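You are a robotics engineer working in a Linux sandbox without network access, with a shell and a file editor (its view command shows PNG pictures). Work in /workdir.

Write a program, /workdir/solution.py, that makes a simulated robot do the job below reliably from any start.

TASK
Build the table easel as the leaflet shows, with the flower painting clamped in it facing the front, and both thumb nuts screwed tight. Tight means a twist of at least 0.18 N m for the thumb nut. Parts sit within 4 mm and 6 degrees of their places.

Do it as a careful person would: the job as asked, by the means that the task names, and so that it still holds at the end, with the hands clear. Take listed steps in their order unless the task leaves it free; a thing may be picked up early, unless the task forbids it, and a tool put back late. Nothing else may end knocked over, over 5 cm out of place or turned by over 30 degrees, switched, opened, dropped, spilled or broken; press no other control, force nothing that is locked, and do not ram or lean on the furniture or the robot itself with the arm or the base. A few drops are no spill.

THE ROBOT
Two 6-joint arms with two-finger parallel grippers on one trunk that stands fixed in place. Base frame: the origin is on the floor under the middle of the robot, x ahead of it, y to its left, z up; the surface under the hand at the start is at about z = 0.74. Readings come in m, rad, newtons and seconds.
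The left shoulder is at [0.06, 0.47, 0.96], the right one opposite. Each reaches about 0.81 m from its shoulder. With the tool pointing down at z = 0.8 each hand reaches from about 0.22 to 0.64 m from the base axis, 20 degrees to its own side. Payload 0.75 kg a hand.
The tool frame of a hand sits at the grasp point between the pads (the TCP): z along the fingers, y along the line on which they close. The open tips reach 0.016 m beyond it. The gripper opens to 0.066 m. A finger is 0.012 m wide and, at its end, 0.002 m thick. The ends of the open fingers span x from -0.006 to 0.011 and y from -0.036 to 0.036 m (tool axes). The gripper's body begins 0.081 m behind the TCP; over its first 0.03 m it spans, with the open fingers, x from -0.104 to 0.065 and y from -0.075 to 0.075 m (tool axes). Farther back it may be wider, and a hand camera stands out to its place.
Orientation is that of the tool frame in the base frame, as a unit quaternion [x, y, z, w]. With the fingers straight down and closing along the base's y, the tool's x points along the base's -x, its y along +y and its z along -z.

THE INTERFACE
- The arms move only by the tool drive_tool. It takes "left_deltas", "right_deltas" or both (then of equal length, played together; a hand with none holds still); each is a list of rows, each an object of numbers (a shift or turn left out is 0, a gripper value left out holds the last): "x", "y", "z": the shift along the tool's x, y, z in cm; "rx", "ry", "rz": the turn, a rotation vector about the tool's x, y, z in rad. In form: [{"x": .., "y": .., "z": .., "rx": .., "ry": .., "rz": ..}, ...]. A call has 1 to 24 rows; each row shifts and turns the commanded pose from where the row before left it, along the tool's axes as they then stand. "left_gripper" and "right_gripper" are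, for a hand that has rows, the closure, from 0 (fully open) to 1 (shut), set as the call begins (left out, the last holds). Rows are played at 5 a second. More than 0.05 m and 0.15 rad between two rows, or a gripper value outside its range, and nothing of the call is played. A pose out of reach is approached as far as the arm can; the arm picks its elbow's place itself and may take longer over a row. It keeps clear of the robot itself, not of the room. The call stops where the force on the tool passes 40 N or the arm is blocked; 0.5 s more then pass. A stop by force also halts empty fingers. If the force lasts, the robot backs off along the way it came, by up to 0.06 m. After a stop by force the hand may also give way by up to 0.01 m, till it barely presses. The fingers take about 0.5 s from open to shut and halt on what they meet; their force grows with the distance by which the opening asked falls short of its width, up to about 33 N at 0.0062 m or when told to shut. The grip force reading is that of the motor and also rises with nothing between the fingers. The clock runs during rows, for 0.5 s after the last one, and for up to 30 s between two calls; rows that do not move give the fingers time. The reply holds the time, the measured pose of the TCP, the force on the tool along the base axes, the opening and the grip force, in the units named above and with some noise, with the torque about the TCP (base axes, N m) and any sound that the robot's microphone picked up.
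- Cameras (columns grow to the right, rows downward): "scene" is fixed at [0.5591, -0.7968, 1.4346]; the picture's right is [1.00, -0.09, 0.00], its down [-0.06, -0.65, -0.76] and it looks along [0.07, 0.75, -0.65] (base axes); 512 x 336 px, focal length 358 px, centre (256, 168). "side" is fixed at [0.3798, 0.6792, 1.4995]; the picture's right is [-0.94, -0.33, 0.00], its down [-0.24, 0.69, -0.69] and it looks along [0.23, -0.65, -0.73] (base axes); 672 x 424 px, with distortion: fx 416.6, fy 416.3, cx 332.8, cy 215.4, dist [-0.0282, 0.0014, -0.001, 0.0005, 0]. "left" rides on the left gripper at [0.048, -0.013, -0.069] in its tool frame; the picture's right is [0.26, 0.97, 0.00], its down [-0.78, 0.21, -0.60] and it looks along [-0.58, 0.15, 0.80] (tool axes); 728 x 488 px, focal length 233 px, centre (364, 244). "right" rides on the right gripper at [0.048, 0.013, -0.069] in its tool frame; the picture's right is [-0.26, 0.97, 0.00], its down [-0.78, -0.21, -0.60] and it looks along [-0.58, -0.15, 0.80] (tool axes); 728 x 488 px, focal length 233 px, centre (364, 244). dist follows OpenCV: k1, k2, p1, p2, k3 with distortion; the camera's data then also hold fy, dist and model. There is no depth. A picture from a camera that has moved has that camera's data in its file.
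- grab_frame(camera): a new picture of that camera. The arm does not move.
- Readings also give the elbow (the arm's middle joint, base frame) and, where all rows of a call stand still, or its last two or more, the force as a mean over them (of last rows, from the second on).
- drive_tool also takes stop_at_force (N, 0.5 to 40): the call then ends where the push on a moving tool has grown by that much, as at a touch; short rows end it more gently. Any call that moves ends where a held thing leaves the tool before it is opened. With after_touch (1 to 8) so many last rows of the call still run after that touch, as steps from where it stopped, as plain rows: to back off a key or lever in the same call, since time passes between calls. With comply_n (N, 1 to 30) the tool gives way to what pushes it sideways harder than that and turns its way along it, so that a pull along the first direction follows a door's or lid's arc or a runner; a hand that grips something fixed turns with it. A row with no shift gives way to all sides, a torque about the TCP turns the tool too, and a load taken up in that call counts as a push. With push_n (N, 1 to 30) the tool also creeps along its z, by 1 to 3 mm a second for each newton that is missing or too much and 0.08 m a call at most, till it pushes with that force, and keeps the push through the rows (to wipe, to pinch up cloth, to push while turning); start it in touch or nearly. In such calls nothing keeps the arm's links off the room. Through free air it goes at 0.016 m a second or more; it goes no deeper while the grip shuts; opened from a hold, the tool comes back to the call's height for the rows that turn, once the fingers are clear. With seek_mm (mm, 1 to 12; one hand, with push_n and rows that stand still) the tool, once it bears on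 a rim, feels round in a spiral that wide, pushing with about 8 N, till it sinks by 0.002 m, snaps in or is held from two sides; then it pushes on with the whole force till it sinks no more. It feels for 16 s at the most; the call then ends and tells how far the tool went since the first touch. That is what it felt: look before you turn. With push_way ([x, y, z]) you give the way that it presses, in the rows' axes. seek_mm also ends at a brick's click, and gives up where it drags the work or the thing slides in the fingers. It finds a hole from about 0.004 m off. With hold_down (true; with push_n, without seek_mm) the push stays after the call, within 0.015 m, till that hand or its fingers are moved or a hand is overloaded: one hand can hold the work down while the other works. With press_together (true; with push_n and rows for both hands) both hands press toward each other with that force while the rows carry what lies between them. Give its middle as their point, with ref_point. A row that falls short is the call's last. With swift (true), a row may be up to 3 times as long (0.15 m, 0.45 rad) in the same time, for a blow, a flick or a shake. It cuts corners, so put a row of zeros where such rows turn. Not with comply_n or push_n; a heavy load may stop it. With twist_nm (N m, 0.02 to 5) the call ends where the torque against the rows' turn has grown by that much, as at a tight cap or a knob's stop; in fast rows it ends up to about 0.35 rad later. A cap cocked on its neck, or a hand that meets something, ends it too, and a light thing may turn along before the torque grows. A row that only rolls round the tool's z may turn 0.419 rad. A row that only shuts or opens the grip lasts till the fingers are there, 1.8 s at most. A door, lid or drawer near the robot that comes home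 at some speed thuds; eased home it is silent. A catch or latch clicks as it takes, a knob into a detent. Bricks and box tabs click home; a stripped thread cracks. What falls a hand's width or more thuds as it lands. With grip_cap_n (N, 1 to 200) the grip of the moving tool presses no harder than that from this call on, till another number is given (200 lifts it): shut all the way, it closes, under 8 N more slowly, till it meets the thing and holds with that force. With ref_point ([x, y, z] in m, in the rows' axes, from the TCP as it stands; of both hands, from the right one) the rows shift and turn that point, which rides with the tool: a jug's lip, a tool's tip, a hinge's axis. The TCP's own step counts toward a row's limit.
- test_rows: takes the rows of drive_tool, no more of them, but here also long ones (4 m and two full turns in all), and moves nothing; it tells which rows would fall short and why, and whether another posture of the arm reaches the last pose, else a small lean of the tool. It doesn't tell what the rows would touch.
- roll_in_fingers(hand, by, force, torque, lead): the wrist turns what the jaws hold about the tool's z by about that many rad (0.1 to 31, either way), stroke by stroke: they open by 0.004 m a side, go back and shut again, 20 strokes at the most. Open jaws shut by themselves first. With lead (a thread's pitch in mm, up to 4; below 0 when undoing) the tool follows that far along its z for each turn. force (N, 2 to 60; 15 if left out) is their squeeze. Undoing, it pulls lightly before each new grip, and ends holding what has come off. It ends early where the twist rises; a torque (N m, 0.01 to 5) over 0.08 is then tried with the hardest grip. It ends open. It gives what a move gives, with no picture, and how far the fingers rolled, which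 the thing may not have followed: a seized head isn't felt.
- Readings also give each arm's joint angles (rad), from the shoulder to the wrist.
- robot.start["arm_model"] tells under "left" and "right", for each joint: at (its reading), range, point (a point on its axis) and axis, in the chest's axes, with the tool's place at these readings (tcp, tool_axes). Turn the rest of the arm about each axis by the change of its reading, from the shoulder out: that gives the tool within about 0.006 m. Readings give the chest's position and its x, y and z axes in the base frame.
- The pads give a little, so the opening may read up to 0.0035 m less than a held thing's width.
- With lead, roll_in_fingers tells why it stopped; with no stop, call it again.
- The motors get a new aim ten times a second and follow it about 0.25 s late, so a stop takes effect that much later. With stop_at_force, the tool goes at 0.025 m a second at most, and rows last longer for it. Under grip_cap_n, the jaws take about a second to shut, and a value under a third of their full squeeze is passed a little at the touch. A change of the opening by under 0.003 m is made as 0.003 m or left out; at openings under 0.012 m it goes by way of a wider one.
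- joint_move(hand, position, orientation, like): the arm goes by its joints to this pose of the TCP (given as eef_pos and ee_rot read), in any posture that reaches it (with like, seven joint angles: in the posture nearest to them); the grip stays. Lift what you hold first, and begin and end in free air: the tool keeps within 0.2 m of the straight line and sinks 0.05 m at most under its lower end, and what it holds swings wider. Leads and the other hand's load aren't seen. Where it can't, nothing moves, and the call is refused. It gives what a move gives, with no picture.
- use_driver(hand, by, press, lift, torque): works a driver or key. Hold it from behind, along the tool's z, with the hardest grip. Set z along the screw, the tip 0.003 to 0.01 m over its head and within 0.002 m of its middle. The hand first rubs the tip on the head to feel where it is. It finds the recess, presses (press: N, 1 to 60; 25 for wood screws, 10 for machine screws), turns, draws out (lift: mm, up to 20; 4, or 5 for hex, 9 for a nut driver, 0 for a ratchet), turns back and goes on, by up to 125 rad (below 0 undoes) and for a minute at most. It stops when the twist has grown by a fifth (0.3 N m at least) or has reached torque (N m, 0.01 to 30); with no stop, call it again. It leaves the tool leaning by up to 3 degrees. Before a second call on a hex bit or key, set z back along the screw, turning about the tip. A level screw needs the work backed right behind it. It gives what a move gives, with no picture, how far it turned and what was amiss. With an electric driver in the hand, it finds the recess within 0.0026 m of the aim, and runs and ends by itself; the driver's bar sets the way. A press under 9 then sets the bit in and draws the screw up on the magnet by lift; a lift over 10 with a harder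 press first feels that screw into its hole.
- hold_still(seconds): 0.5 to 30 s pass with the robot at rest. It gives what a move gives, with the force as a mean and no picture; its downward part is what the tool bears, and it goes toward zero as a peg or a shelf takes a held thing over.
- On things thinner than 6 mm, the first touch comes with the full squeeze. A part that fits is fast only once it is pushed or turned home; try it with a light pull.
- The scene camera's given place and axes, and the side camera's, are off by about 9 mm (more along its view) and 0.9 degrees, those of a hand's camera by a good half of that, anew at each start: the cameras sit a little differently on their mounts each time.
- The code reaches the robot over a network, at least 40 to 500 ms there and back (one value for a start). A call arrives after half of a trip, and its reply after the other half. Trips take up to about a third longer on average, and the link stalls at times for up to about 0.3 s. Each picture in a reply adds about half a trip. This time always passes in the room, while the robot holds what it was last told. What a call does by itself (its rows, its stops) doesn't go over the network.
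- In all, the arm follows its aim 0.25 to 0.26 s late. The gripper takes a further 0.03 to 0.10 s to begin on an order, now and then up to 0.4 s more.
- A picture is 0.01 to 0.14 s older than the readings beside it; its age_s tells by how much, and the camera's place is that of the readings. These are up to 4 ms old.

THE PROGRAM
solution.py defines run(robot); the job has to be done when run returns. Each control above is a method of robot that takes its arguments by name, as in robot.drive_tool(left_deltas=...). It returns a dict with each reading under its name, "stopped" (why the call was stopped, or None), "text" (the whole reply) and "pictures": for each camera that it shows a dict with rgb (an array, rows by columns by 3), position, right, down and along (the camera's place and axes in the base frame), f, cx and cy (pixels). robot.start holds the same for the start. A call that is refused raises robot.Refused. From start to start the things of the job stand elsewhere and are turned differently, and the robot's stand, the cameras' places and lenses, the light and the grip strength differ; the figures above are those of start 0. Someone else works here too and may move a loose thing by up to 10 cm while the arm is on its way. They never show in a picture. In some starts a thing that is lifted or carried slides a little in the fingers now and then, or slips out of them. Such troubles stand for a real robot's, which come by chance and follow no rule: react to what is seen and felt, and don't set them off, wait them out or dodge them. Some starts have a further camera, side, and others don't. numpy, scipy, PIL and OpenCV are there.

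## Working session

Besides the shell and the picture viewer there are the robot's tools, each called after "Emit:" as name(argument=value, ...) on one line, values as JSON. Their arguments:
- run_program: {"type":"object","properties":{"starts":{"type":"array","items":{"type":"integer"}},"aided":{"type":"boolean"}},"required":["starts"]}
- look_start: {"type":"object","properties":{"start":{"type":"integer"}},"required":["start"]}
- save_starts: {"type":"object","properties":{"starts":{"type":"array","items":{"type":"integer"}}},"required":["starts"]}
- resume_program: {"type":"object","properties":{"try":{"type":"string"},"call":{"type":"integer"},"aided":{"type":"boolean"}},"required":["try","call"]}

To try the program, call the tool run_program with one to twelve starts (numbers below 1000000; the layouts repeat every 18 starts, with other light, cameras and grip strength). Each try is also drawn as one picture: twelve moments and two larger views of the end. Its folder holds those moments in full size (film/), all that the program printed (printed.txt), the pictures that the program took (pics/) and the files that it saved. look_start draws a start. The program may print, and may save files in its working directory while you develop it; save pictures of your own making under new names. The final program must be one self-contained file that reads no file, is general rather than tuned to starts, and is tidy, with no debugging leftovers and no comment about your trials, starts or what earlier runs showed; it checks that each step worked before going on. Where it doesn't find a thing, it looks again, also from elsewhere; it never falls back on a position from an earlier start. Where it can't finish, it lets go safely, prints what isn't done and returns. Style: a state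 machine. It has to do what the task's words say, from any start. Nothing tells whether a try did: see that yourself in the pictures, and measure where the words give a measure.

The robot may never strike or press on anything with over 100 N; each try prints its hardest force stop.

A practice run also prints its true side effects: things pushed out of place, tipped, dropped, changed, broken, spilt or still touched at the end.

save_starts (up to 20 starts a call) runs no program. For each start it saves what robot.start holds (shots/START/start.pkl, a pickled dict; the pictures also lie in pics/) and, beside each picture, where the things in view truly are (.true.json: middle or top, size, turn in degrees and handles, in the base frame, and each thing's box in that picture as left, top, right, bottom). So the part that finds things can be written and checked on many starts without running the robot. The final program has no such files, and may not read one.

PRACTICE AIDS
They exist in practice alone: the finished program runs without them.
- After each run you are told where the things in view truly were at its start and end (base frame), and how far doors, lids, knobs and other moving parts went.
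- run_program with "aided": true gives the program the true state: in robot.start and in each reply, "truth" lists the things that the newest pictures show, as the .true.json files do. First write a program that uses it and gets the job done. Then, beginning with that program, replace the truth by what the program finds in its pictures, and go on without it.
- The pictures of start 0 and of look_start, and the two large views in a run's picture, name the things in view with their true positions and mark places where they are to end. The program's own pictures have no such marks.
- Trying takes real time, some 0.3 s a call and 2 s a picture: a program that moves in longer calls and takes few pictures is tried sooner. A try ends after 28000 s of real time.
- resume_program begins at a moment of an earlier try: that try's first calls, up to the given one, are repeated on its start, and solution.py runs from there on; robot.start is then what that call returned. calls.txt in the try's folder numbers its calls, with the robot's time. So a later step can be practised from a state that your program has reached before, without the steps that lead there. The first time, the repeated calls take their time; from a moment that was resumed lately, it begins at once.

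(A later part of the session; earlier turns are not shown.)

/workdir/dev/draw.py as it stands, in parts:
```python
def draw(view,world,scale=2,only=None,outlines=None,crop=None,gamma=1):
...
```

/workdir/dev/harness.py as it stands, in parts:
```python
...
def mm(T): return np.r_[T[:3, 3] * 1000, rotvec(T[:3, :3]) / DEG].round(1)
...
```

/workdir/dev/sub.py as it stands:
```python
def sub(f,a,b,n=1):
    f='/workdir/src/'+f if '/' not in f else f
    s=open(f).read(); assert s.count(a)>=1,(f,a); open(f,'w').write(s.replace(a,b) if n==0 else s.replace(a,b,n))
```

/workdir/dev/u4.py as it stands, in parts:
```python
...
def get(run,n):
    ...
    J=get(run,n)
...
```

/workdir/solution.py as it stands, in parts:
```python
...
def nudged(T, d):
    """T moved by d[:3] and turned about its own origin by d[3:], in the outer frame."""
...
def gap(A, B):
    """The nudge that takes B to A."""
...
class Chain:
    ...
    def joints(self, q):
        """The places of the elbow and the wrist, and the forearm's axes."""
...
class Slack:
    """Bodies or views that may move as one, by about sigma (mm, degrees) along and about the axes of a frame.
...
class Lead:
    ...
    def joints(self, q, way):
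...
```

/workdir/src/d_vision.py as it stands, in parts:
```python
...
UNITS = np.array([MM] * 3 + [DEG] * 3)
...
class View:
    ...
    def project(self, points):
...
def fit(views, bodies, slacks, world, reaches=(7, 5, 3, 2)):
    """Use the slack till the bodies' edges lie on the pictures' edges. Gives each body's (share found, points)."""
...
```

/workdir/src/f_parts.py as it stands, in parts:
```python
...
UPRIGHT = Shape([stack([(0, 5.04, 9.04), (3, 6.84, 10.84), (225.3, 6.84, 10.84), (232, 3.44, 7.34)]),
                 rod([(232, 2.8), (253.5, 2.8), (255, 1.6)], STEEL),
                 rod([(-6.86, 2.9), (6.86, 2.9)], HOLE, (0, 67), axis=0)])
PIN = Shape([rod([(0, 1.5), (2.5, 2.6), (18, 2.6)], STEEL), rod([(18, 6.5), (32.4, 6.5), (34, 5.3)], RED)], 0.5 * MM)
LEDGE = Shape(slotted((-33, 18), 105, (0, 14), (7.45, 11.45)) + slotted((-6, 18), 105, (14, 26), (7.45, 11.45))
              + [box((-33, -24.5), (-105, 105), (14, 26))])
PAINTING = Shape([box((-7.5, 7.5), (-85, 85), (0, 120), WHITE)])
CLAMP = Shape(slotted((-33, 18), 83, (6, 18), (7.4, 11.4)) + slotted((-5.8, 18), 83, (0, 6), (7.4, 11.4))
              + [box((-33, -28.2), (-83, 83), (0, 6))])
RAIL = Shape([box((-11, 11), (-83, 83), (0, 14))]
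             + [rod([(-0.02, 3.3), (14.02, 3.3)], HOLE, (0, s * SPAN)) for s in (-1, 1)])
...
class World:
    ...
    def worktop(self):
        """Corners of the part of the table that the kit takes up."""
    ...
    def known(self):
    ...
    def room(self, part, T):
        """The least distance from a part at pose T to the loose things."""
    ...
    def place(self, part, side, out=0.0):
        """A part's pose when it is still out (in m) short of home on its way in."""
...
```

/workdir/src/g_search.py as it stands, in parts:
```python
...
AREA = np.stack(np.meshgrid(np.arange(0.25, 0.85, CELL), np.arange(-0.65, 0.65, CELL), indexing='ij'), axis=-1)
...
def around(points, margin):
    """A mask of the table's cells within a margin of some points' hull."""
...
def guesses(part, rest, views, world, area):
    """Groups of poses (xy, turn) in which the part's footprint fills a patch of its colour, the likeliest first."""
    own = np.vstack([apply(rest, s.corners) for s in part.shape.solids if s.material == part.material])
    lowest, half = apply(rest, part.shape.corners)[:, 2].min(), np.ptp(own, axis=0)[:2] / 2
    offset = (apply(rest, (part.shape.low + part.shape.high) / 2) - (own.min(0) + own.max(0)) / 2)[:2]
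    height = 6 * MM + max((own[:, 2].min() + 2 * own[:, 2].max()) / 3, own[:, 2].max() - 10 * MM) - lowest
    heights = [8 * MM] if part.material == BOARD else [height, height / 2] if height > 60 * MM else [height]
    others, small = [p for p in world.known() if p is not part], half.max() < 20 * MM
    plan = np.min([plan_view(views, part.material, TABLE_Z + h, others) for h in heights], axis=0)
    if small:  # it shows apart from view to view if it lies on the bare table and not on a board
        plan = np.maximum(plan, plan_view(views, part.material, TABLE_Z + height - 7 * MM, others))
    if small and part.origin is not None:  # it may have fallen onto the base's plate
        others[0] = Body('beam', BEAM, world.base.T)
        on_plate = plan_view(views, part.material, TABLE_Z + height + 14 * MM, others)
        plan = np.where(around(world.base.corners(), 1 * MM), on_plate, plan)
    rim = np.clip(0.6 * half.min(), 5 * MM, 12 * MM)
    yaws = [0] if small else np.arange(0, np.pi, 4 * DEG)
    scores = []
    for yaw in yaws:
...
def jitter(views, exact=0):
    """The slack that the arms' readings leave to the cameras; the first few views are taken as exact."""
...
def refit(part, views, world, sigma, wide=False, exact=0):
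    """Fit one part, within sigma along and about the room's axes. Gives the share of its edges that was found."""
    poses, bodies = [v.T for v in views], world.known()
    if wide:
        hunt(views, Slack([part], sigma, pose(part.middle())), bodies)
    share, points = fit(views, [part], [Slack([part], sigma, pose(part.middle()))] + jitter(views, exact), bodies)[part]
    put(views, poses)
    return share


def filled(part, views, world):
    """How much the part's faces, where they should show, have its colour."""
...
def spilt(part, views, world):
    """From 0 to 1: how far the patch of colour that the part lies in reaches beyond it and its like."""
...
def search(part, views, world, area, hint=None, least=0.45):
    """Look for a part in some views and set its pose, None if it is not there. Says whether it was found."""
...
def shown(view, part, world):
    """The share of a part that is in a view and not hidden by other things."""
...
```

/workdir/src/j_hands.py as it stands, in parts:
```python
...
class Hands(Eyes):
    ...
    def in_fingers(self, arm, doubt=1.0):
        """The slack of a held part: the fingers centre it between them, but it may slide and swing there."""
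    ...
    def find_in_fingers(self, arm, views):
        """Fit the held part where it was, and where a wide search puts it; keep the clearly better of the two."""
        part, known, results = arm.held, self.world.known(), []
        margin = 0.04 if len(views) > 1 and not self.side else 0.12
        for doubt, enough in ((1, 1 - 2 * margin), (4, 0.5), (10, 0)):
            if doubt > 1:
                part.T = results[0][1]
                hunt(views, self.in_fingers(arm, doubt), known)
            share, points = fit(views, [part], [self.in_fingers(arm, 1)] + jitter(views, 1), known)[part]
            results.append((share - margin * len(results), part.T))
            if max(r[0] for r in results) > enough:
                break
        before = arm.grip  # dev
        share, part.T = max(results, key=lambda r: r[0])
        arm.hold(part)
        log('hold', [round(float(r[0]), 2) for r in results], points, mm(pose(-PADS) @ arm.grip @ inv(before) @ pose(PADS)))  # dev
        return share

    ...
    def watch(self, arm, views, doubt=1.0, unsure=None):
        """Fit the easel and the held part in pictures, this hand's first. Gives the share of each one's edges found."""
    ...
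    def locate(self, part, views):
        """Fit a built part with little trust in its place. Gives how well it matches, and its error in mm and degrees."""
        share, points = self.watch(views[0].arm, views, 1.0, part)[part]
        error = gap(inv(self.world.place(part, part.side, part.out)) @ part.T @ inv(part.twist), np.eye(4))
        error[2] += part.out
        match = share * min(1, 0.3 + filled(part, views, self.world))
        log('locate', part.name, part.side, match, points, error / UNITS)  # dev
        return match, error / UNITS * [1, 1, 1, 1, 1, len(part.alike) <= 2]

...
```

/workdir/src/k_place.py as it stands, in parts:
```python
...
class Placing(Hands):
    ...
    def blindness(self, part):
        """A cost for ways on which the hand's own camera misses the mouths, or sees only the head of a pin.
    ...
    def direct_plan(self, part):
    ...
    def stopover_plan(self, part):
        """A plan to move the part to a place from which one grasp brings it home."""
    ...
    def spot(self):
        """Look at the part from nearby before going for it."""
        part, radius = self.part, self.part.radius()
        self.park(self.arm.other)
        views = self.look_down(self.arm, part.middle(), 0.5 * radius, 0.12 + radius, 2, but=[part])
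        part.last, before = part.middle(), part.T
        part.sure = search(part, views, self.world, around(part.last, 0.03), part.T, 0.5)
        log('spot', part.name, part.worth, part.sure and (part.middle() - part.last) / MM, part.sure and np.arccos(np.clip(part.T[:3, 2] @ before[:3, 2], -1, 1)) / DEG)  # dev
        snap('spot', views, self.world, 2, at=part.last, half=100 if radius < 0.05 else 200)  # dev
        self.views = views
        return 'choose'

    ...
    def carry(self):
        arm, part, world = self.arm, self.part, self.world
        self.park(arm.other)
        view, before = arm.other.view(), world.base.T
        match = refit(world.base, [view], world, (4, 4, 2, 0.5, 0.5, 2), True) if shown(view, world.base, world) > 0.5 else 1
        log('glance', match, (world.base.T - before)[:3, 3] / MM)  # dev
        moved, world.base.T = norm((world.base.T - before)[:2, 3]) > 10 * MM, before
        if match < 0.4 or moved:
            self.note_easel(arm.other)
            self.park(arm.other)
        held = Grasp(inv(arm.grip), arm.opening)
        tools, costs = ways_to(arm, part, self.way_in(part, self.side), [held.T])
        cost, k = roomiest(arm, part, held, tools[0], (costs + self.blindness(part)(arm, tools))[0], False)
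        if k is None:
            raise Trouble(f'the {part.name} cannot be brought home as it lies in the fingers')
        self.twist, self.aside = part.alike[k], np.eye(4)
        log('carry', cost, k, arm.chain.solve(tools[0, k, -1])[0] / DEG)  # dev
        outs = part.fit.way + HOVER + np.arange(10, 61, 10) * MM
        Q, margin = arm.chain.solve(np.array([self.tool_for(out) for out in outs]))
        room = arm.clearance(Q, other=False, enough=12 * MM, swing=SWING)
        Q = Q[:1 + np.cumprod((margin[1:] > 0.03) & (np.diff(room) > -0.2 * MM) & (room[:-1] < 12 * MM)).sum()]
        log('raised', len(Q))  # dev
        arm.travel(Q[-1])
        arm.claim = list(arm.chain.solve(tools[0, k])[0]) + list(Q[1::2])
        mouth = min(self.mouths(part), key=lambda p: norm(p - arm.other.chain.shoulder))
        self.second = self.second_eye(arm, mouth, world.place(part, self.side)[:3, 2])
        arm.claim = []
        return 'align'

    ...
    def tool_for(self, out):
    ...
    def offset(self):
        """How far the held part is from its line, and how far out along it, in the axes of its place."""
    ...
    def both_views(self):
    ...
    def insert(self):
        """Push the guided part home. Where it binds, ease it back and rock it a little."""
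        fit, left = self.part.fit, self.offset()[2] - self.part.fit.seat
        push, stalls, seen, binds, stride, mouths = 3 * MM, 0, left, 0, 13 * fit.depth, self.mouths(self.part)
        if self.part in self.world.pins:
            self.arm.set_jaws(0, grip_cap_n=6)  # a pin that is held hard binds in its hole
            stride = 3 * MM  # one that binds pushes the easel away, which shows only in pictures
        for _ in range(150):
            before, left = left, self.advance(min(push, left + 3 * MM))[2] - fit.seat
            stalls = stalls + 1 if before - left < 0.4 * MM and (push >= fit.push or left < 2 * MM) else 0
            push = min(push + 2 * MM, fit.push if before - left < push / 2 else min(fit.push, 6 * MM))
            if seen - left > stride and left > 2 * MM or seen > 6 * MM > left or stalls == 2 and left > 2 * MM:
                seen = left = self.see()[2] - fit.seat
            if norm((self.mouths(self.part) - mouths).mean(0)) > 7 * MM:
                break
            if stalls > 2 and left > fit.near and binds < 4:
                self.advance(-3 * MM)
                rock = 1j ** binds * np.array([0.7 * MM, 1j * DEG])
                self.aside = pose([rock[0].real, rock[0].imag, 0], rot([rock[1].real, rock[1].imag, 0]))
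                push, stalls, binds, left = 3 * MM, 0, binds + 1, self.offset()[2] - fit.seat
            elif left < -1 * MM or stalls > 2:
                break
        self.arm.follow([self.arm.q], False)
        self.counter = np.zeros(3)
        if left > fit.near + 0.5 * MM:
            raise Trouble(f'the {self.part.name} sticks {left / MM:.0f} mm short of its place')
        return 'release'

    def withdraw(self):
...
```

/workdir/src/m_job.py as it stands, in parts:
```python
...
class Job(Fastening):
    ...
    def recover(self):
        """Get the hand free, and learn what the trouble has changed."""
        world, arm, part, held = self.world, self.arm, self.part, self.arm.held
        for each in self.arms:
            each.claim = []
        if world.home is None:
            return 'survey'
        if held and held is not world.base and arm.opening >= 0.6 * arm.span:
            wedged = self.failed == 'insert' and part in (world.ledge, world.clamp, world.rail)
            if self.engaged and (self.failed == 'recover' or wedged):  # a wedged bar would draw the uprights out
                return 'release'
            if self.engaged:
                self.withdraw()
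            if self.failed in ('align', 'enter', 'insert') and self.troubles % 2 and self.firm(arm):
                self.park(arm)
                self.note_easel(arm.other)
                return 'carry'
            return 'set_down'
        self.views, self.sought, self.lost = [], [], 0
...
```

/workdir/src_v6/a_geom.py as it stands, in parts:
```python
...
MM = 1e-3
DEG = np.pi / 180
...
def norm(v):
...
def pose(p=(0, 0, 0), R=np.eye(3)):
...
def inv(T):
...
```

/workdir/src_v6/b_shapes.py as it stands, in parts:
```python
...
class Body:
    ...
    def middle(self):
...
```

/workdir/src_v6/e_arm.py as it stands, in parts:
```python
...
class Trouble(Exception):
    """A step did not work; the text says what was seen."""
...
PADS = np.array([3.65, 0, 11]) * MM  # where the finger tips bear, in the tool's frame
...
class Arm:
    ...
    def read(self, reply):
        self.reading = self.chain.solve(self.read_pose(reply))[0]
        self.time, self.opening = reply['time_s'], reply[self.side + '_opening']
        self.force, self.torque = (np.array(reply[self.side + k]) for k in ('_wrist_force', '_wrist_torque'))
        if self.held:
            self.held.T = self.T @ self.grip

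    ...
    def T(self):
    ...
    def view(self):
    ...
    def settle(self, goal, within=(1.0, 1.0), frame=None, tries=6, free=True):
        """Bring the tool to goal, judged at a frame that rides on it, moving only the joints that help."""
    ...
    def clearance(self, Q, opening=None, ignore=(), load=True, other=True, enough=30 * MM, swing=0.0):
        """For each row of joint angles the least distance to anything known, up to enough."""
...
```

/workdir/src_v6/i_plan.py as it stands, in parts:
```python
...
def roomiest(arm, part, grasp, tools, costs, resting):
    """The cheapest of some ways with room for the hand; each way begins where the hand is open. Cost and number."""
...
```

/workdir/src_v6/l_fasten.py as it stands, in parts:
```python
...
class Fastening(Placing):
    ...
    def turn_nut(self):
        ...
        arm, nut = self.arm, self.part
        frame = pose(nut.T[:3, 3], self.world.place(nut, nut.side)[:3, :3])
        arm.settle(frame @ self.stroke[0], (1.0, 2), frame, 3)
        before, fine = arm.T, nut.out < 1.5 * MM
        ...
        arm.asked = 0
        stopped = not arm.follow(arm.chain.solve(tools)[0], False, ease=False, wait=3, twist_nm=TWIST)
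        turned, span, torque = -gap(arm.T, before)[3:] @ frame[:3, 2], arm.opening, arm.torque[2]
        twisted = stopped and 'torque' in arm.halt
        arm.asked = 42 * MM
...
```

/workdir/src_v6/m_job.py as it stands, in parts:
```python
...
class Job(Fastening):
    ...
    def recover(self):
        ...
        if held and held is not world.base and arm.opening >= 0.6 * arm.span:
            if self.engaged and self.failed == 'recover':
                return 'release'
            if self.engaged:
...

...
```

```bash
cd /workdir; cat > /tmp/e.py <<'E'
exec(open('/workdir/dev/sub.py').read())
sub('m_job.py',"""            wedged = self.failed == 'insert' and part in (world.ledge, world.clamp, world.rail)
            if self.engaged and (self.failed == 'recover' or wedged):  # a wedged bar would draw the uprights out
""","""            if self.engaged and self.failed == 'recover':
""")
sub('k_place.py',"""        if left > fit.near + 0.5 * MM:
            raise Trouble(f'the {self.part.name} sticks {left / MM:.0f} mm short of its place')
        return 'release'
""","""        if left > fit.near + 0.5 * MM and self.side:  # a wedged bar is taken anew instead: it would lift the uprights
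            raise Trouble(f'the {self.part.name} sticks {left / MM:.0f} mm short of its place')
        return 'release'
""")
E
python /tmp/e.py; cat > dev/u44.py <<'E'
exec(open('/workdir/dev/u4.py').read().split("if __name__")[0])
log=lambda *a:print(*a)
J=get('058_start319',379); b=J.world.base.T
views=J.both_views(); t=time.process_time()
sh=J.watch(J.arm,views,2.0); print({p.name:(round(s,2),n) for p,(s,n) in sh.items()},J.offset()/UNITS,mm(inv(b)@J.world.base.T),time.process_time()-t)
for n in (419,425,433,442,450):
    J=get('058_start319',n); pin=[p for p in J.world.pins if p.T is None][0]; t=time.process_time()
    ok=search(pin,J.views,J.world,around(np.array([0.55,0,0.76]),0.14),least=0.6)
    print(n,len(J.views),ok,pin.worth,ok and (pin.middle(),pin.T[:3,2]),time.process_time()-t)
    if ok:
        J.side=-1; J.part=pin; c,best=J.direct_plan(pin); print('plan',c,best and best[0].side, J.stopover_plan(pin)[0])
E
python dev/u44.py
```

```text
  wide [0.28, 0.69]
{'base': (np.float64(0.86), 400), 'upright': (np.float64(0.77), 200), 'stop pin': (np.float64(0.73), 60)} [ 0.6  2.2 18.2 -5.2 -0.4 -0. ] [ 7.5  4.3 -2.1  0.3 -0.3  4.2] 0.6797809919999999
419 5 True 0.6532258064516129 (array([0.6, 0. , 0.8]), array([ 1. , -0.2, -0. ])) 3.222370667
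plan inf None 22.93104272607143
425 7 False 0.5833333333333334 False 3.1410690480000003
433 9 False 0.5833333333333334 False 3.2572180909999986
442 11 True 0.6643356643356644 (array([0.6, 0. , 0.8]), array([ 1. , -0.1,  0. ])) 3.5511361699999995
plan inf None 27.927915127522944
450 13 True 0.6643356643356644 (array([0.6, 0. , 0.8]), array([ 1. , -0.1,  0. ])) 3.9768283350000004
plan inf None 27.955299997998683
```

```bash
cd /workdir; cat dev/draw.py | head -40; grep -n "def snap" -A14 dev/harness.py
```

```text
def draw(view,world,scale=2,only=None,outlines=None,crop=None,gamma=1):
    rgb=view.rgb if gamma==1 else (255*(view.rgb/255.)**gamma).astype(np.uint8)
    im=cv2.resize(rgb[:,:,::-1],None,fx=scale,fy=scale,interpolation=cv2.INTER_CUBIC)
    def pt(p): return tuple(np.round(((p+0.5)*scale-0.5)*16).astype(int))
    bodies=world+view.grippers()
    for b in (bodies if only is None else only):
        sh,T=b.shape,b.T
        if not len(sh.points): continue
        w=apply(T,sh.points);px,d=view.project(w);eye=view.T[:3,3]
        facing=np.einsum('nij,nj->ni',sh.normals,apply(inv(T),eye)-sh.points)>0
        k=np.flatnonzero((d>0.02)&view.inside(px,0)&np.where(sh.smooth,facing.sum(1)==1,facing.any(1)))
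        k=k[cast(bodies,eye,view.rays(px[k]))[0]>np.linalg.norm(w[k]-eye,axis=1)-0.7e-3]
        a=np.round((px[k]+0.5)*scale-0.5).astype(int); [cv2.circle(im,(int(x),int(y)),1 if scale>1 else 0,(0,255,0),-1) for x,y in a]
    for o in outlines or []:
        for p,f in zip(o.target,o.strength>0): cv2.circle(im,pt(p),16,(255,0,255) if f else (0,0,255),-1,8,4)
    if crop is not None: im=im[max(0,int(crop[1]*scale)):int(crop[3]*scale),max(0,int(crop[0]*scale)):int(crop[2]*scale)]
    return im
65:def snap(name, views, world, scale=1, cols=2, at=None, half=100, **kw):
66-    ims = []
67-    for v in views:
68-        crop = None
69-        if at is not None:
70-            c = np.clip(v.project(at[:3])[0], half, v.size - half); crop = (c[0] - half, c[1] - half, c[0] + half, c[1] + half)
71-        ims.append(draw(v, world.known(), scale, crop=crop, **kw))
72-    if not ims: return
73-    h = min(i.shape[0] for i in ims)
74-    cv2.imwrite('%04d_%s.jpg' % (_ROBOT[0].count, name), np.hstack([i[:h] for i in ims]))
75-def restore(path):
76-    with open(path, 'rb') as f: return _U(f).load()
77-_view = Arm.view
78-def _numbered(s):
79-    v = _view(s); v.n = _ROBOT[0].count; return v
```

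```bash
cd /workdir; cat > dev/u44.py <<'E'
exec(open('/workdir/dev/u4.py').read().split("if __name__")[0])
log=lambda *a:print(*a)
J=get('058_start319',450); pin=[p for p in J.world.pins if p.T is None][0]; t=time.process_time()
ok=search(pin,J.views,J.world,around(np.array([0.55,0,0.76]),0.14),least=0.6)
print(ok,pin.worth,(pin.middle()/MM).round().tolist(),pin.T[:3,2].round(2).tolist())
V=[v for v in sorted(J.views,key=lambda v:norm(v.T[:3,3]-pin.middle())) if shown(v,pin,J.world)>0.5][:3]
ims=[]
for v in V:
    c=np.clip(v.project(pin.middle())[0],60,v.size-60); ims.append(draw(v,J.world.known(),3,crop=(c[0]-60,c[1]-60,c[0]+60,c[1]+60))[:355])
print(filled(pin,V,J.world),spilt(pin,V,J.world))
cv2.imwrite('v/a.png',np.hstack(ims))
E
python dev/u44.py
```

```text
True 0.6643356643356644 [560.0, 7.0, 766.0] [0.99, -0.13, 0.01]
0.974949981712983 0.0
```

View /workdir/v/a.png

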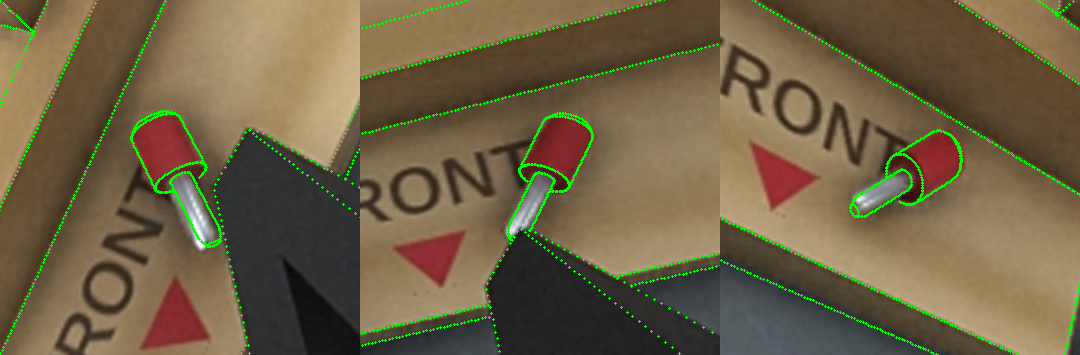

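```bash
cd /workdir; cat dev/build.sh; cat src/a_geom.py src/b_shapes.py src/c_kin.py; sed -n '/^def painted/,$p' src/g_search.py
```

```text
#!/bin/bash
# build.sh            -> final (lines ending in "# dev" removed)
# build.sh dev/main.py -> with harness
cd /workdir
if [ $# -gt 0 ]; then cat src/*.py dev/harness.py dev/draw.py "$@" > solution.py; else cat src/*.py | grep -v '# dev$' > solution.py; fi
python -m py_compile solution.py && wc -l solution.py
from copy import copy
from functools import cached_property
from itertools import islice

import cv2
import numpy as np
from scipy.optimize import least_squares
from scipy.spatial import ConvexHull
from scipy.spatial.distance import cdist
from scipy.spatial.transform import Rotation

MM = 1e-3
DEG = np.pi / 180
X, Y, Z = np.eye(3)


# ---------------------------------------------------------------- geometry

def unit(v):
    v = np.asarray(v, float)
    return v / np.maximum(np.linalg.norm(v, axis=-1, keepdims=True), 1e-12)


def norm(v):
    return float(np.linalg.norm(v))


def capped(v, most):
    return unit(v) * min(norm(v), most)


def ramp(x, zero, one):
    return np.clip((x - zero) / (one - zero), 0, 1)


def rot(w):
    return cv2.Rodrigues(np.asarray(w, float))[0]


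def rotvec(R):
    return Rotation.from_matrix(R).as_rotvec()


def pose(p=(0, 0, 0), R=np.eye(3)):
    T = np.eye(4)
    T[:3, :3], T[:3, 3] = R, p
    return T


def turn(axis, angle):
    return pose(R=rot(np.asarray(axis, float) * angle))


def inv(T):
    return pose(-T[:3, :3].T @ T[:3, 3], T[:3, :3].T)


def tidy(T):
    """T without the rounding errors that long chains of products gather."""
    return pose(T[:3, 3], Rotation.from_matrix(T[:3, :3]).as_matrix())


def apply(T, points):
    return np.asarray(points, float) @ T[:3, :3].T + T[:3, 3]


def shifted(T, d):
    """T moved by d, given in the outer frame."""
    return pose(T[:3, 3] + d, T[:3, :3])


def nudged(T, d):
    """T moved by d[:3] and turned about its own origin by d[3:], in the outer frame."""
    return pose(T[:3, 3] + d[:3], rot(d[3:]) @ T[:3, :3])


def gap(A, B):
    """The nudge that takes B to A."""
    return np.r_[A[:3, 3] - B[:3, 3], rotvec(A[:3, :3] @ B[:3, :3].T)]


def heading(v):
    return float(np.arctan2(v[1], v[0]))


def wrap(a):
    return (a + np.pi) % (2 * np.pi) - np.pi


# ---------------------------------------------------------------- solids

WOOD, BOARD, TABLE, BLACK, RED, STEEL, HOLE, WHITE, KNOB, UNKNOWN = range(10)
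COLOURS = np.array([[205, 162, 112], [80, 59, 45], [120, 120, 120], [40, 38, 36], [185, 50, 52], [140, 133, 128],
                    [45, 31, 20], [260, 245, 235], [66, 64, 65], [140, 135, 130]], float)


class Solid:
    """A convex piece of one material, from its corners in mm."""

    def __init__(self, corners, material, lines=True):
        v = np.asarray(corners, float) * MM
        eq = ConvexHull(v).equations
        planes = eq[np.unique(np.round(eq, 5), axis=0, return_index=True)[1]]
        on = np.abs(v @ planes[:, :3].T + planes[:, 3]) < 1e-6
        self.corners, self.planes, self.material, self.edges = v, planes, material, []
        for a in range(len(v) if lines else 0):
            for b in range(a):
                both = np.flatnonzero(on[a] & on[b])
                if len(both) == 2:
                    self.edges.append((v[a], v[b], planes[both[0], :3], planes[both[1], :3]))


def box(x, y, z, material=WOOD):
    return Solid([(a, b, c) for a in x for b in y for c in z], material)


def stack(levels, material=WOOD):
    """A bar along z from rows of (z, half x, half y)."""
    return Solid([(a * hx, b * hy, z) for z, hx, hy in levels for a in (-1, 1) for b in (-1, 1)], material)


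def rod(levels, material, at=(0, 0), axis=2, sides=20):
    """A round piece from rows of (place along the axis, radius)."""
    a = np.arange(sides) * 2 * np.pi / sides
    rings = [np.c_[at[0] + r * np.cos(a), at[1] + r * np.sin(a), np.full(sides, h)] for h, r in levels]
    return Solid(np.roll(np.vstack(rings), axis + 1, axis=1), material)


class Shape:
    """A union of solids, with points along its edges."""

    def __init__(self, solids, step=1.0 * MM):
        self.solids = solids
        self.planes = np.vstack([s.planes for s in solids])
        sizes = [len(s.planes) for s in solids]
        self.first = np.cumsum([0] + sizes[:-1])
        self.owner = np.repeat(np.arange(len(solids)), sizes)
        self.material = np.array([s.material for s in solids])
        self.corners = np.vstack([s.corners for s in solids])
        self.low, self.high = self.corners.min(0), self.corners.max(0)
        self.edges = np.array([e for s in solids for e in s.edges]).reshape(-1, 4, 3)
        counts = np.ceil(np.linalg.norm(self.edges[:, 1] - self.edges[:, 0], axis=1) / step).astype(int)
        self.edge = np.repeat(np.arange(len(counts)), counts)
        self.share = np.concatenate([(np.arange(n) + 0.5) / n for n in counts] + [[]])
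        e = self.edges[self.edge]
        self.points = e[:, 0] + self.share[:, None] * (e[:, 1] - e[:, 0])
        self.steps = (e[:, 1] - e[:, 0]) / counts[self.edge, None]
        self.normals = e[:, 2:]
        self.smooth = np.sum(e[:, 2] * e[:, 3], axis=1) > 0.88
        self.hull = self.points[np.unique(np.round(self.points / (10 * MM)), axis=0, return_index=True)[1]]

    def cast(self, origin, rays):
        """For each ray: how far it goes, and the normal and material that it meets."""
        far, normal, material = np.full(len(rays), np.inf), np.zeros((len(rays), 3)), np.zeros(len(rays), int)
        safe = np.where(np.abs(rays) < 1e-9, 1e-9, rays)
        a, b = (self.low - origin) / safe, (self.high - origin) / safe
        near = np.flatnonzero(np.maximum(np.minimum(a, b).max(1), 0) <= np.maximum(a, b).min(1))
        if len(near):
            slope = rays[near] @ self.planes[:, :3].T
            slope[np.abs(slope) < 1e-9] = 1e-9
            t = -(self.planes[:, :3] @ origin + self.planes[:, 3]) / slope
            entering = np.where(slope < 0, t, -np.inf)
            enter = np.maximum.reduceat(entering, self.first, axis=1)
            leave = np.minimum.reduceat(np.where(slope > 0, t, np.inf), self.first, axis=1)
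            enter[(enter > leave) | (enter < 0)] = np.inf
            solid = enter.argmin(1)
            face = np.where(self.owner == solid[:, None], entering, -np.inf).argmax(1)
            far[near], normal[near], material[near] = enter.min(1), self.planes[face, :3], self.material[solid]
        return far, normal, material

    def distance(self, points):
        """A lower bound of each point's distance, below 0 inside."""
        d = points @ self.planes[:, :3].T + self.planes[:, 3]
        return np.maximum.reduceat(d, self.first, axis=1).min(1)


class Body:
    """A shape at a pose; T is None while nobody knows where it is."""

    def __init__(self, name, shape, T=None):
        self.name, self.shape, self.T = name, shape, T

    def middle(self):
        return apply(self.T, (self.shape.low + self.shape.high) / 2)

    def corners(self):
        return apply(self.T, self.shape.corners)


# ---------------------------------------------------------------- an arm's kinematics

def about(axis, angle):
    """Rotation matrices about a coordinate axis for an array of angles."""
    i, j = (axis + 1) % 3, (axis + 2) % 3
    R = np.zeros(np.shape(angle) + (3, 3))
    R[..., axis, axis] = 1
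    R[..., i, i] = R[..., j, j] = np.cos(angle)
    R[..., j, i] = np.sin(angle)
    R[..., i, j] = -np.sin(angle)
    return R


class Chain:
    """Waist, shoulder, elbow, forearm roll, wrist pitch and wrist roll, as the robot's arm model gives them."""

    USED = [0, 1, 3, 4, 5, 6]

    def __init__(self, model, chest):
        at, limits, point, axis = (np.array(model[k])[self.USED] for k in ('at', 'range', 'point', 'axis'))
        tool = np.array(model['tool_axes']).T
        upper, fore = point[2] - point[1], point[4] - point[2]
        self.shoulder = point[1] + chest
        self.upper, self.fore, self.hand = norm(upper), norm(fore), norm(model['tcp'] - point[4])
        self.sign = np.sign([axis[0, 2], 1, 1, axis[3] @ fore, 1, axis[5] @ tool[:, 2]])
        self.low, self.high = np.sort(limits * self.sign[:, None]).T + np.outer([1, -1], [5, 1.5, 2, 9, 6, 7]) * DEG
        self.low[2], self.low[4] = 0.5, 12 * DEG
        self.crook = np.arctan2(upper[:2] @ unit(fore[:2]), upper[2]) - at[1]
        self.flange = np.eye(3)
        self.flange = np.round(self.tool(at * self.sign)[:3, :3].T @ tool)

    def joints(self, q):
        """The places of the elbow and the wrist, and the forearm's axes."""
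        waist = about(2, q[..., 0])
        forearm = waist @ about(1, q[..., 1] + q[..., 2])
        elbow = self.shoulder + self.upper * (waist @ about(1, q[..., 1] + self.crook))[..., 2]
        return elbow, elbow + self.fore * forearm[..., 2], forearm

    def tool(self, q):
        _, wrist, forearm = self.joints(q)
        T = np.zeros(q.shape[:-1] + (4, 4))
        T[..., :3, :3] = forearm @ about(2, q[..., 3]) @ about(1, q[..., 4]) @ about(2, q[..., 5]) @ self.flange
        T[..., :3, 3], T[..., 3, 3] = wrist + self.hand * T[..., :3, 2], 1
        return T

    def jacobian(self, q, point):
        """How a point that rides on the tool shifts and turns with each joint."""
        elbow, wrist, forearm = self.joints(q)
        axes = np.array([Z, forearm[:, 1], forearm[:, 1], forearm[:, 2], forearm @ about(2, q[3])[:, 1],
                         self.tool(q)[:3, 2]])
        centres = np.array([self.shoulder, self.shoulder, elbow, wrist, wrist, wrist])
        return np.vstack([np.cross(axes, point - centres).T, axes.T])

    def solve(self, T):
        """Joint angles for tool poses, and how far inside their limits they lie (below 0: out of reach)."""
        w = T[..., :3, 3] - self.hand * T[..., :3, 2] - self.shoulder
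        span = np.linalg.norm(w, axis=-1)
        cosine = (span ** 2 - self.upper ** 2 - self.fore ** 2) / (2 * self.upper * self.fore)
        bend = np.arccos(np.clip(cosine, -1, 1))
        lean = np.arctan2(np.hypot(w[..., 0], w[..., 1]), w[..., 2])
        lean = lean - np.arctan2(self.fore * np.sin(bend), self.upper + self.fore * np.cos(bend))
        waist = np.arctan2(w[..., 1], w[..., 0])
        R = about(1, -lean - bend) @ about(2, -waist) @ T[..., :3, :3] @ self.flange.T
        q = np.stack([waist, lean - self.crook, bend + self.crook, np.arctan2(R[..., 1, 2], R[..., 0, 2]),
                      np.arccos(np.clip(R[..., 2, 2], -1, 1)), np.arctan2(R[..., 2, 1], -R[..., 2, 0])], axis=-1)
        return q, np.minimum(q - self.low, self.high - q).min(-1)
def painted(painting, face, views, world):
    """Whether the painting's front (-1) or back (1) bears a picture; None if the views do not show that face."""
    grid, colours = np.mgrid[-60:61:6, 25:100:5].reshape(2, -1).T, np.zeros((0, 3))
    points = apply(painting.T, np.c_[np.full(len(grid), 7.5 * face), grid] * MM)
    for view in views:
        facing = unit(points - view.T[:3, 3]) @ painting.T[:3, 0] * face < -0.25
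        pixels = view.project(points[facing & visible(view, points, world.known())])[0].round().astype(int)
        colours = np.vstack([colours, view.rgb[pixels[:, 1], pixels[:, 0]] * view.gain])
    if len(colours) < 100:
        return None
    hues = colours / (colours.mean(1, keepdims=True) + 1)
    log('painted', np.mean(np.linalg.norm(hues - np.median(hues, axis=0), axis=1) > 0.15))  # dev
    return bool(np.mean(np.linalg.norm(hues - np.median(hues, axis=0), axis=1) > 0.15) > 0.04)


def standing_out(pin, view, world):
    """Slide a built pin along its hole to where its head covers most red. Gives how red that is, and how far out."""
    outs, eye = np.arange(-1, 16.1, 0.25) * MM, view.T[:3, 3]
    poses = [world.place(pin, pin.side, out) for out in outs]
    rows, columns = np.nonzero(cover(view, [(T, PIN.solids[1]) for T in poses[::8]], 5))
    rays = view.rays(np.c_[columns, rows])
    r, g, _ = view.colours()[rows, columns].T + 1
    red = ramp((r - g) / (r + g), 0.3, 0.45)
    behind = cast([b for b in world.known() if b is not pin] + view.grippers(), eye, rays)[0]
    heads = []
    for T in poses:
        far, _, material = PIN.cast(apply(inv(T), eye), rays @ T[:3, :3])
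        heads.append((far < behind) & (material == RED))
    best = np.argmax(heads @ (2 * red - 1))
    pin.T = poses[best]
    return heads[best] @ red / (heads[best].sum() + 10), max(outs[best], 0.0)


def shown(view, part, world):
    """The share of a part that is in a view and not hidden by other things."""
    points = apply(part.T, part.shape.hull[::len(part.shape.hull) // 40 + 1])
    return np.mean(visible(view, points, [b for b in world.known() if b is not part], 8 * MM))


# ---------------------------------------------------------------- calibration

def white_balance(views):
    """Gains that turn the table, the commonest dull colour on it, into a middle grey."""
    points = np.c_[AREA[60:200:3, 60:-60:3].reshape(-1, 2)]
    points, colours = np.c_[points, np.full(len(points), TABLE_Z)], []
    for view in views:
        pixels, depth = view.project(points)
        pixels = pixels[view.inside(pixels) & (depth > 0.05)].round().astype(int)
        colours.extend(view.rgb[pixels[:, 1], pixels[:, 0]].astype(float) + 1)
    colours = np.array(colours)
    colours = colours[colours.mean(1) > 0.55 * np.percentile(colours.mean(1), 75)]
    warm = colours[:, 0] / colours[:, 2]
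    return 120 / np.median(colours[warm <= np.percentile(warm, 50)], axis=0)


def fit_mount(arm, views):
    """The camera's pose on the hand and its spread, from the fingers, which stay dark in every picture."""
    view, aloft = copy(views[0]), pose(3 * Z)
    view.__dict__.pop('image', None)
    grey = np.max([v.colours().mean(2) for v in views], axis=0)
    view.rgb, view.gain = np.dstack([np.minimum(grey, 135)] * 3), np.ones(3)
    view.T, view.riders, view.others = aloft @ arm.given_mount, [], []
    fingers = arm.gripper(aloft)[:2]
    slack = Slack(fingers, (6, 0.7), view.T)
    hunt([view], slack, fingers, blurs=(14, 8, 4, 2))
    shares = fit([view], fingers, [slack], fingers, (12, 8, 5, 3, 2))
    if min(share for share, _ in shares.values()) < 0.6:
        raise Trouble(f'the {arm.side} camera does not show its fingers clearly')
    return inv(fingers[0].T @ pose(Y * arm.opening / 2)) @ view.T, slack.spread


def calibrate(arms, mounts, sightings, base):
    """Joint offsets, camera mounts and the base's pose from sightings (view, camera in the base's frame, spread)."""
    rest = base.T

    def unpack(x):
        for k, arm in enumerate(arms):
            own = x[3 + 12 * k:15 + 12 * k]
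            arm.offset, arm.mount = own[:6], mounts[arm][0] @ pose(own[6:9], rot(own[9:]))
        base.T = nudged(rest, np.array([x[0], x[1], 0, 0, 0, x[2]]))

    def weights(spread, floor):
        return np.linalg.inv(np.linalg.cholesky(spread + np.diag(np.repeat(floor, 3) * UNITS) ** 2))

    def errors(x):
        unpack(x)
        out = []
        for k, arm in enumerate(arms):
            out += [arm.offset / (np.array([1.5, 0.5, 0.5, 2.5, 1.5, 1.5]) * DEG),
                    weights(mounts[arm][1], (0.1, 0.02)) @ x[9 + 12 * k:15 + 12 * k]]
        for view, seen, spread in sightings:
            T = view.arm.chain.tool(view.reading + view.arm.offset) @ view.arm.mount
            out.append(weights(spread, (0.5, 0.1)) @ gap(inv(base.T @ seen) @ T, np.eye(4)))
        return np.concatenate(out)

    start = np.r_[np.zeros(3), np.concatenate([np.r_[arm.offset, np.zeros(6)] for arm in arms])]
    result = least_squares(errors, start, loss='soft_l1', f_scale=2, x_scale=0.01)
    return np.linalg.norm(errors(result.x)[24:].reshape(-1, 6), axis=1)
```

```bash
cd /workdir; cat > /tmp/e.py <<'E'
exec(open('/workdir/dev/sub.py').read())
sub('a_geom.py',"""from copy import copy
""",'''"""Builds the table easel with the flower painting clamped in it, and screws both thumb nuts tight.

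The job is a state machine (Job, at the end). It rests on a model of the kit that is fitted to the edges in the hand
cameras' pictures, on plans that keep the arms clear of that model, and on aims that lead the soft joints.

    survey -> choose
    choose -> seek | spot | draw_base | inspect                                -> choose
    choose -> take -> carry -> align -> enter -> insert -> release -> check    -> choose
              take -> set_down (for another grasp)                             -> choose
    choose -> see_pin <-> press_pin | grip_nut -> turn_nut                     -> choose
    choose -> finish
    any state that meets trouble -> recover | give_up

Poses are 4 x 4 matrices; lengths are in metres and angles in radians unless MM or DEG says otherwise.
"""
from copy import copy
''')
E
python /tmp/e.py; dev/build.sh; awk 'length>120{print FILENAME":"FNR": "length}' solution.py | wc -l;  grep -v '# dev$' /dev/null src/*.py | awk -F: '{l=$0; sub(/^[^:]*:/,"",l); if(length(l)>120) print $1": "l}'; python -m pyflakes solution.py 2>&1 | head
```

```text
2637 solution.py
11
src/e_arm.py:             return np.clip(q + (high - q) * dice.random(6) ** 0.5 * (dice.random(6) < 0.6), self.chain.low, self.chain.high)
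src/f_parts.py: PLAY = {UPRIGHT: (0.2, 0.2, 0.2, 0.3, 0.3, 0.5), PIN: (0.5, 0.5, 1, 1.5, 1.5, 0.5), LEDGE: (0.3, 0.3, 0.7, 0.5, 1.5, 0.3),
src/h_look.py:             area = around(np.vstack([world.worktop()] + [part.last] * (part.last is not None)), 0.35 if large else margin)
src/i_plan.py:             if room > 8 * MM or room < -4 * MM and way is back and arm.clearance(Q[0], opening, ignore, False, False) < 0:
src/j_hands.py:         """Fit a built part with little trust in its place. Gives how well it matches, and its error in mm and degrees."""
src/k_place.py:         match = refit(world.base, [view], world, (4, 4, 2, 0.5, 0.5, 2), True) if shown(view, world.base, world) > 0.5 else 1
src/k_place.py:             self.arm.settle(self.tool_for(hover), (1.5, 1.5, 2, 1, 1, 1.5), self.world.place(self.part, self.side, hover))
src/l_fasten.py:         """One stroke: shut, turn clockwise, open and go back. The nut is tight when it is down and stops two strokes."""
src/m_job.py:             if all(world.room(world.base, nudged(world.base.T, gap(goal, world.base.T) * k)) >= room for k in (1, 0.6, 0.3)):
src/m_job.py:                 best = min(best, (fault + roomiest(arm, base, grasp, tools, costs, True)[0], arm, grasp), key=lambda b: b[0])
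src/m_job.py:         left = [f'place the {parts[0].name}' for parts, _ in self.steps] + ['tighten a thumb nut'] * (2 - len(self.tight))
python3.13: No module named pyflakes
```

```bash
cd /workdir; cat > /tmp/e.py <<'E'
exec(open('/workdir/dev/sub.py').read())
sub('e_arm.py',"""            return np.clip(q + (high - q) * dice.random(6) ** 0.5 * (dice.random(6) < 0.6), self.chain.low, self.chain.high)
""","""            new = q + (high - q) * dice.random(6) ** 0.5 * (dice.random(6) < 0.6)
            return np.clip(new, self.chain.low, self.chain.high)
""")
sub('f_parts.py',"""PLAY = {UPRIGHT: (0.2, 0.2, 0.2, 0.3, 0.3, 0.5), PIN: (0.5, 0.5, 1, 1.5, 1.5, 0.5), LEDGE: (0.3, 0.3, 0.7, 0.5, 1.5, 0.3),
        PAINTING: (1, 2, 0.7, 0.5, 1, 0.5), CLAMP: (0.25, 0.25, 1, 0.5, 1.5, 0.3), RAIL: (0.25, 0.25, 0.3, 0.3, 1, 0.3),
""","""PLAY = {UPRIGHT: (0.2, 0.2, 0.2, 0.3, 0.3, 0.5), PIN: (0.5, 0.5, 1, 1.5, 1.5, 0.5),
        LEDGE: (0.3, 0.3, 0.7, 0.5, 1.5, 0.3), PAINTING: (1, 2, 0.7, 0.5, 1, 0.5),
        CLAMP: (0.25, 0.25, 1, 0.5, 1.5, 0.3), RAIL: (0.25, 0.25, 0.3, 0.3, 1, 0.3),
""")
sub('h_look.py',"""            area = around(np.vstack([world.worktop()] + [part.last] * (part.last is not None)), 0.35 if large else margin)
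""","""            haunts = np.vstack([world.worktop()] + [part.last] * (part.last is not None))
            area = around(haunts, 0.35 if large else margin)
""")
sub('i_plan.py',"""            if room > 8 * MM or room < -4 * MM and way is back and arm.clearance(Q[0], opening, ignore, False, False) < 0:
""","""            hopeless = room < -4 * MM and way is back and arm.clearance(Q[0], opening, ignore, False, False) < 0
            if room > 8 * MM or hopeless:
""")
sub('j_hands.py',"Gives how well it matches, and its error in mm and degrees.","Gives how well it matches, and its error (mm, deg).")
sub('k_place.py',"""        view, before = arm.other.view(), world.base.T
        match = refit(world.base, [view], world, (4, 4, 2, 0.5, 0.5, 2), True) if shown(view, world.base, world) > 0.5 else 1
""","""        view, before, match = arm.other.view(), world.base.T, 1.0
        if shown(view, world.base, world) > 0.5:
            match = refit(world.base, [view], world, (4, 4, 2, 0.5, 0.5, 2), True)
""")
sub('k_place.py',"""            self.arm.settle(self.tool_for(hover), (1.5, 1.5, 2, 1, 1, 1.5), self.world.place(self.part, self.side, hover))
""","""            place = self.world.place(self.part, self.side, hover)
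            self.arm.settle(self.tool_for(hover), (1.5, 1.5, 2, 1, 1, 1.5), place)
""")
sub('l_fasten.py',"The nut is tight when it is down and stops two strokes.","A nut that is down and stops two strokes is tight.")
sub('m_job.py',"""            if all(world.room(world.base, nudged(world.base.T, gap(goal, world.base.T) * k)) >= room for k in (1, 0.6, 0.3)):
""","""            way = [nudged(world.base.T, gap(goal, world.base.T) * k) for k in (1, 0.6, 0.3)]
            if all(world.room(world.base, T) >= room for T in way):
""")
sub('m_job.py',"""                best = min(best, (fault + roomiest(arm, base, grasp, tools, costs, True)[0], arm, grasp), key=lambda b: b[0])
""","""                cost = fault + roomiest(arm, base, grasp, tools, costs, True)[0]
                best = min(best, (cost, arm, grasp), key=lambda b: b[0])
""")
sub('m_job.py',"""        left = [f'place the {parts[0].name}' for parts, _ in self.steps] + ['tighten a thumb nut'] * (2 - len(self.tight))
""","""        left = [f'place the {parts[0].name}' for parts, _ in self.steps]
        left += ['tighten a thumb nut'] * (2 - len(self.tight))
""")
sub('g_search.py',"""    points = np.c_[AREA[60:200:3, 60:-60:3].reshape(-1, 2)]
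""","""    points = AREA[60:200:3, 60:-60:3].reshape(-1, 2)
""")
sub('g_search.py',"""    if small:  # it shows apart from view to view if it lies on the bare table and not on a board
""","""    if small:  # it may lie on the bare table and not on a board
""")
E
python /tmp/e.py; dev/build.sh; awk 'length>120' solution.py; cat > dev/lint.py <<'E'
import ast,re,collections,sys
src=open('/workdir/solution.py').read(); t=ast.parse(src)
words=collections.Counter(re.findall(r'\w+',src))
for n in ast.walk(t):
    if isinstance(n,(ast.FunctionDef,ast.ClassDef)) and words[n.name]<2 and not n.name.startswith('__'): print('unused def',n.name)
    if isinstance(n,ast.FunctionDef):
        st={x.id for x in ast.walk(n) if isinstance(x,ast.Name) and isinstance(x.ctx,ast.Store)}|{a.arg for a in n.args.args}
        ld={x.id for x in ast.walk(n) if isinstance(x,ast.Name) and isinstance(x.ctx,ast.Load)}
        if st-ld-{'_','self'}: print('unused in',n.name,st-ld-{'_','self'})
st={x.attr for x in ast.walk(t) if isinstance(x,ast.Attribute) and isinstance(x.ctx,ast.Store)}
ld={x.attr for x in ast.walk(t) if isinstance(x,ast.Attribute) and isinstance(x.ctx,ast.Load)}
print('attrs never read',st-ld)
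print('names once',[x.id for n in t.body if isinstance(n,ast.Assign) for x in ast.walk(n) if isinstance(x,ast.Name) and isinstance(x.ctx,ast.Store) and words[x.id]<2])
print('dev words',[w for w in ('log','snap','traceback','truth','mm','open','worth') if re.search(r'\b%s[(.]'%w,src)])
E
python dev/lint.py
```

```text
2646 solution.py
unused def wrap
unused in refit {'points'}
unused in find_in_fingers {'points'}
unused in locate {'points'}
unused in spot {'before'}
unused in carry {'cost'}
unused in turn_nut {'torque'}
attrs never read {'force'}
names once []
dev words ['mm', 'open', 'worth']
```

```bash
cd /workdir; cat > /tmp/e.py <<'E'
exec(open('/workdir/dev/sub.py').read())
sub('a_geom.py',"""

def wrap(a):
    return (a + np.pi) % (2 * np.pi) - np.pi
""","")
sub('g_search.py',"""    share, points = fit(views, [part], [Slack([part], sigma, pose(part.middle()))] + jitter(views, exact), bodies)[part]
""","""    share, _ = fit(views, [part], [Slack([part], sigma, pose(part.middle()))] + jitter(views, exact), bodies)[part]
""")
sub('j_hands.py',"""            share, points = fit(views, [part], [self.in_fingers(arm, 1)] + jitter(views, 1), known)[part]
""","""            share, _ = fit(views, [part], [self.in_fingers(arm, 1)] + jitter(views, 1), known)[part]
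""")
sub('j_hands.py',"for r in results], points, mm(pose(-PADS)","for r in results], _, mm(pose(-PADS)")
sub('j_hands.py',"""        share, points = self.watch(views[0].arm, views, 1.0, part)[part]
""","""        share, _ = self.watch(views[0].arm, views, 1.0, part)[part]
""")
sub('j_hands.py',"part.side, match, points, error / UNITS)","part.side, match, _, error / UNITS)")
sub('k_place.py',"""        part.last, before = part.middle(), part.T
""","""        before = part.T  # dev
        part.last = part.middle()
""")
sub('k_place.py',"""        cost, k = roomiest(arm, part, held, tools[0], (costs + self.blindness(part)(arm, tools))[0], False)
""","""        _, k = roomiest(arm, part, held, tools[0], (costs + self.blindness(part)(arm, tools))[0], False)
""")
sub('k_place.py',"log('carry', cost, k,","log('carry', _, k,")
sub('l_fasten.py',"""        turned, span, torque = -gap(arm.T, before)[3:] @ frame[:3, 2], arm.opening, arm.torque[2]
""","""        turned, span = -gap(arm.T, before)[3:] @ frame[:3, 2], arm.opening
        torque = arm.torque[2]  # dev
""")
sub('e_arm.py',"""for k in ('_wrist_force', '_wrist_torque'))
""","""for k in ('_wrist_force', '_wrist_torque'))  # dev
""")
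E
python /tmp/e.py; dev/build.sh; python dev/lint.py; grep -n "wrap(" dev/harness.py dev/main.py dev/draw.py dev/drops.py; grep -n "\b\(mm\|open\|worth\)[(.]" solution.py; dev/build.sh dev/main.py; cat dev/stop.txt; cat dev/main.py
```

```text
2641 solution.py
attrs never read set()
names once []
dev words ['mm', 'open', 'worth']
109:    """A convex piece of one material, from its corners in mm."""
375:        k, rows = worth.argmax(1) + 1, np.arange(len(pixel))
379:        self.strength = np.clip(b / 25, 0.3, 1) * ((worth.max(1) > 0) & (b > np.maximum(6, 0.1 * size)))
487:    """Rows of (x, y, z, radius) in metres from groups of (xs, ys, zs, radius) in mm."""
886:    """How a part goes home, in mm.
1434:        """Take an arm out of the other one's way, with an empty hand wide open."""
1647:    """The cheapest of some ways with room for the hand; each way begins where the hand is open. Cost and number."""
2831 solution.py
14
def run(robot):
    robot, job = resumed(robot)
    stop = open('/workdir/dev/stop.txt').read().split()
    if job is None: job = Job(robot)
    else: refresh(job)
    first = True; before = job.setbacks; t0 = time.process_time()
    while job.state:
        name = '%s%d' % (job.state, 10 - len(job.steps))
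        if name in stop and not first: break
        if job.setbacks - before > int(stop[0]): break
        if job.state != 'turn_nut': log('==', name, 't=%d' % job.left.time)
        job.step()
        first = False
        if job.state in ('choose', 'recover', 'enter', 'release', 'carry', 'set_down', 'inspect') or job.state == 'turn_nut' and job.strokes % 8 == 0:
            keep = job.views; job.views = job.views[:0 if all(p.T is not None for p in job.world.parts) else 30]
            for v in job.views: v.__dict__.pop('image', None)
            checkpoint(job, '%s%d' % (job.state, 10 - len(job.steps))); job.views = keep
    log('END', job.state, 'setbacks', job.setbacks, 't=%d' % job.left.time, 'cpu %d' % (time.process_time() - t0))
```

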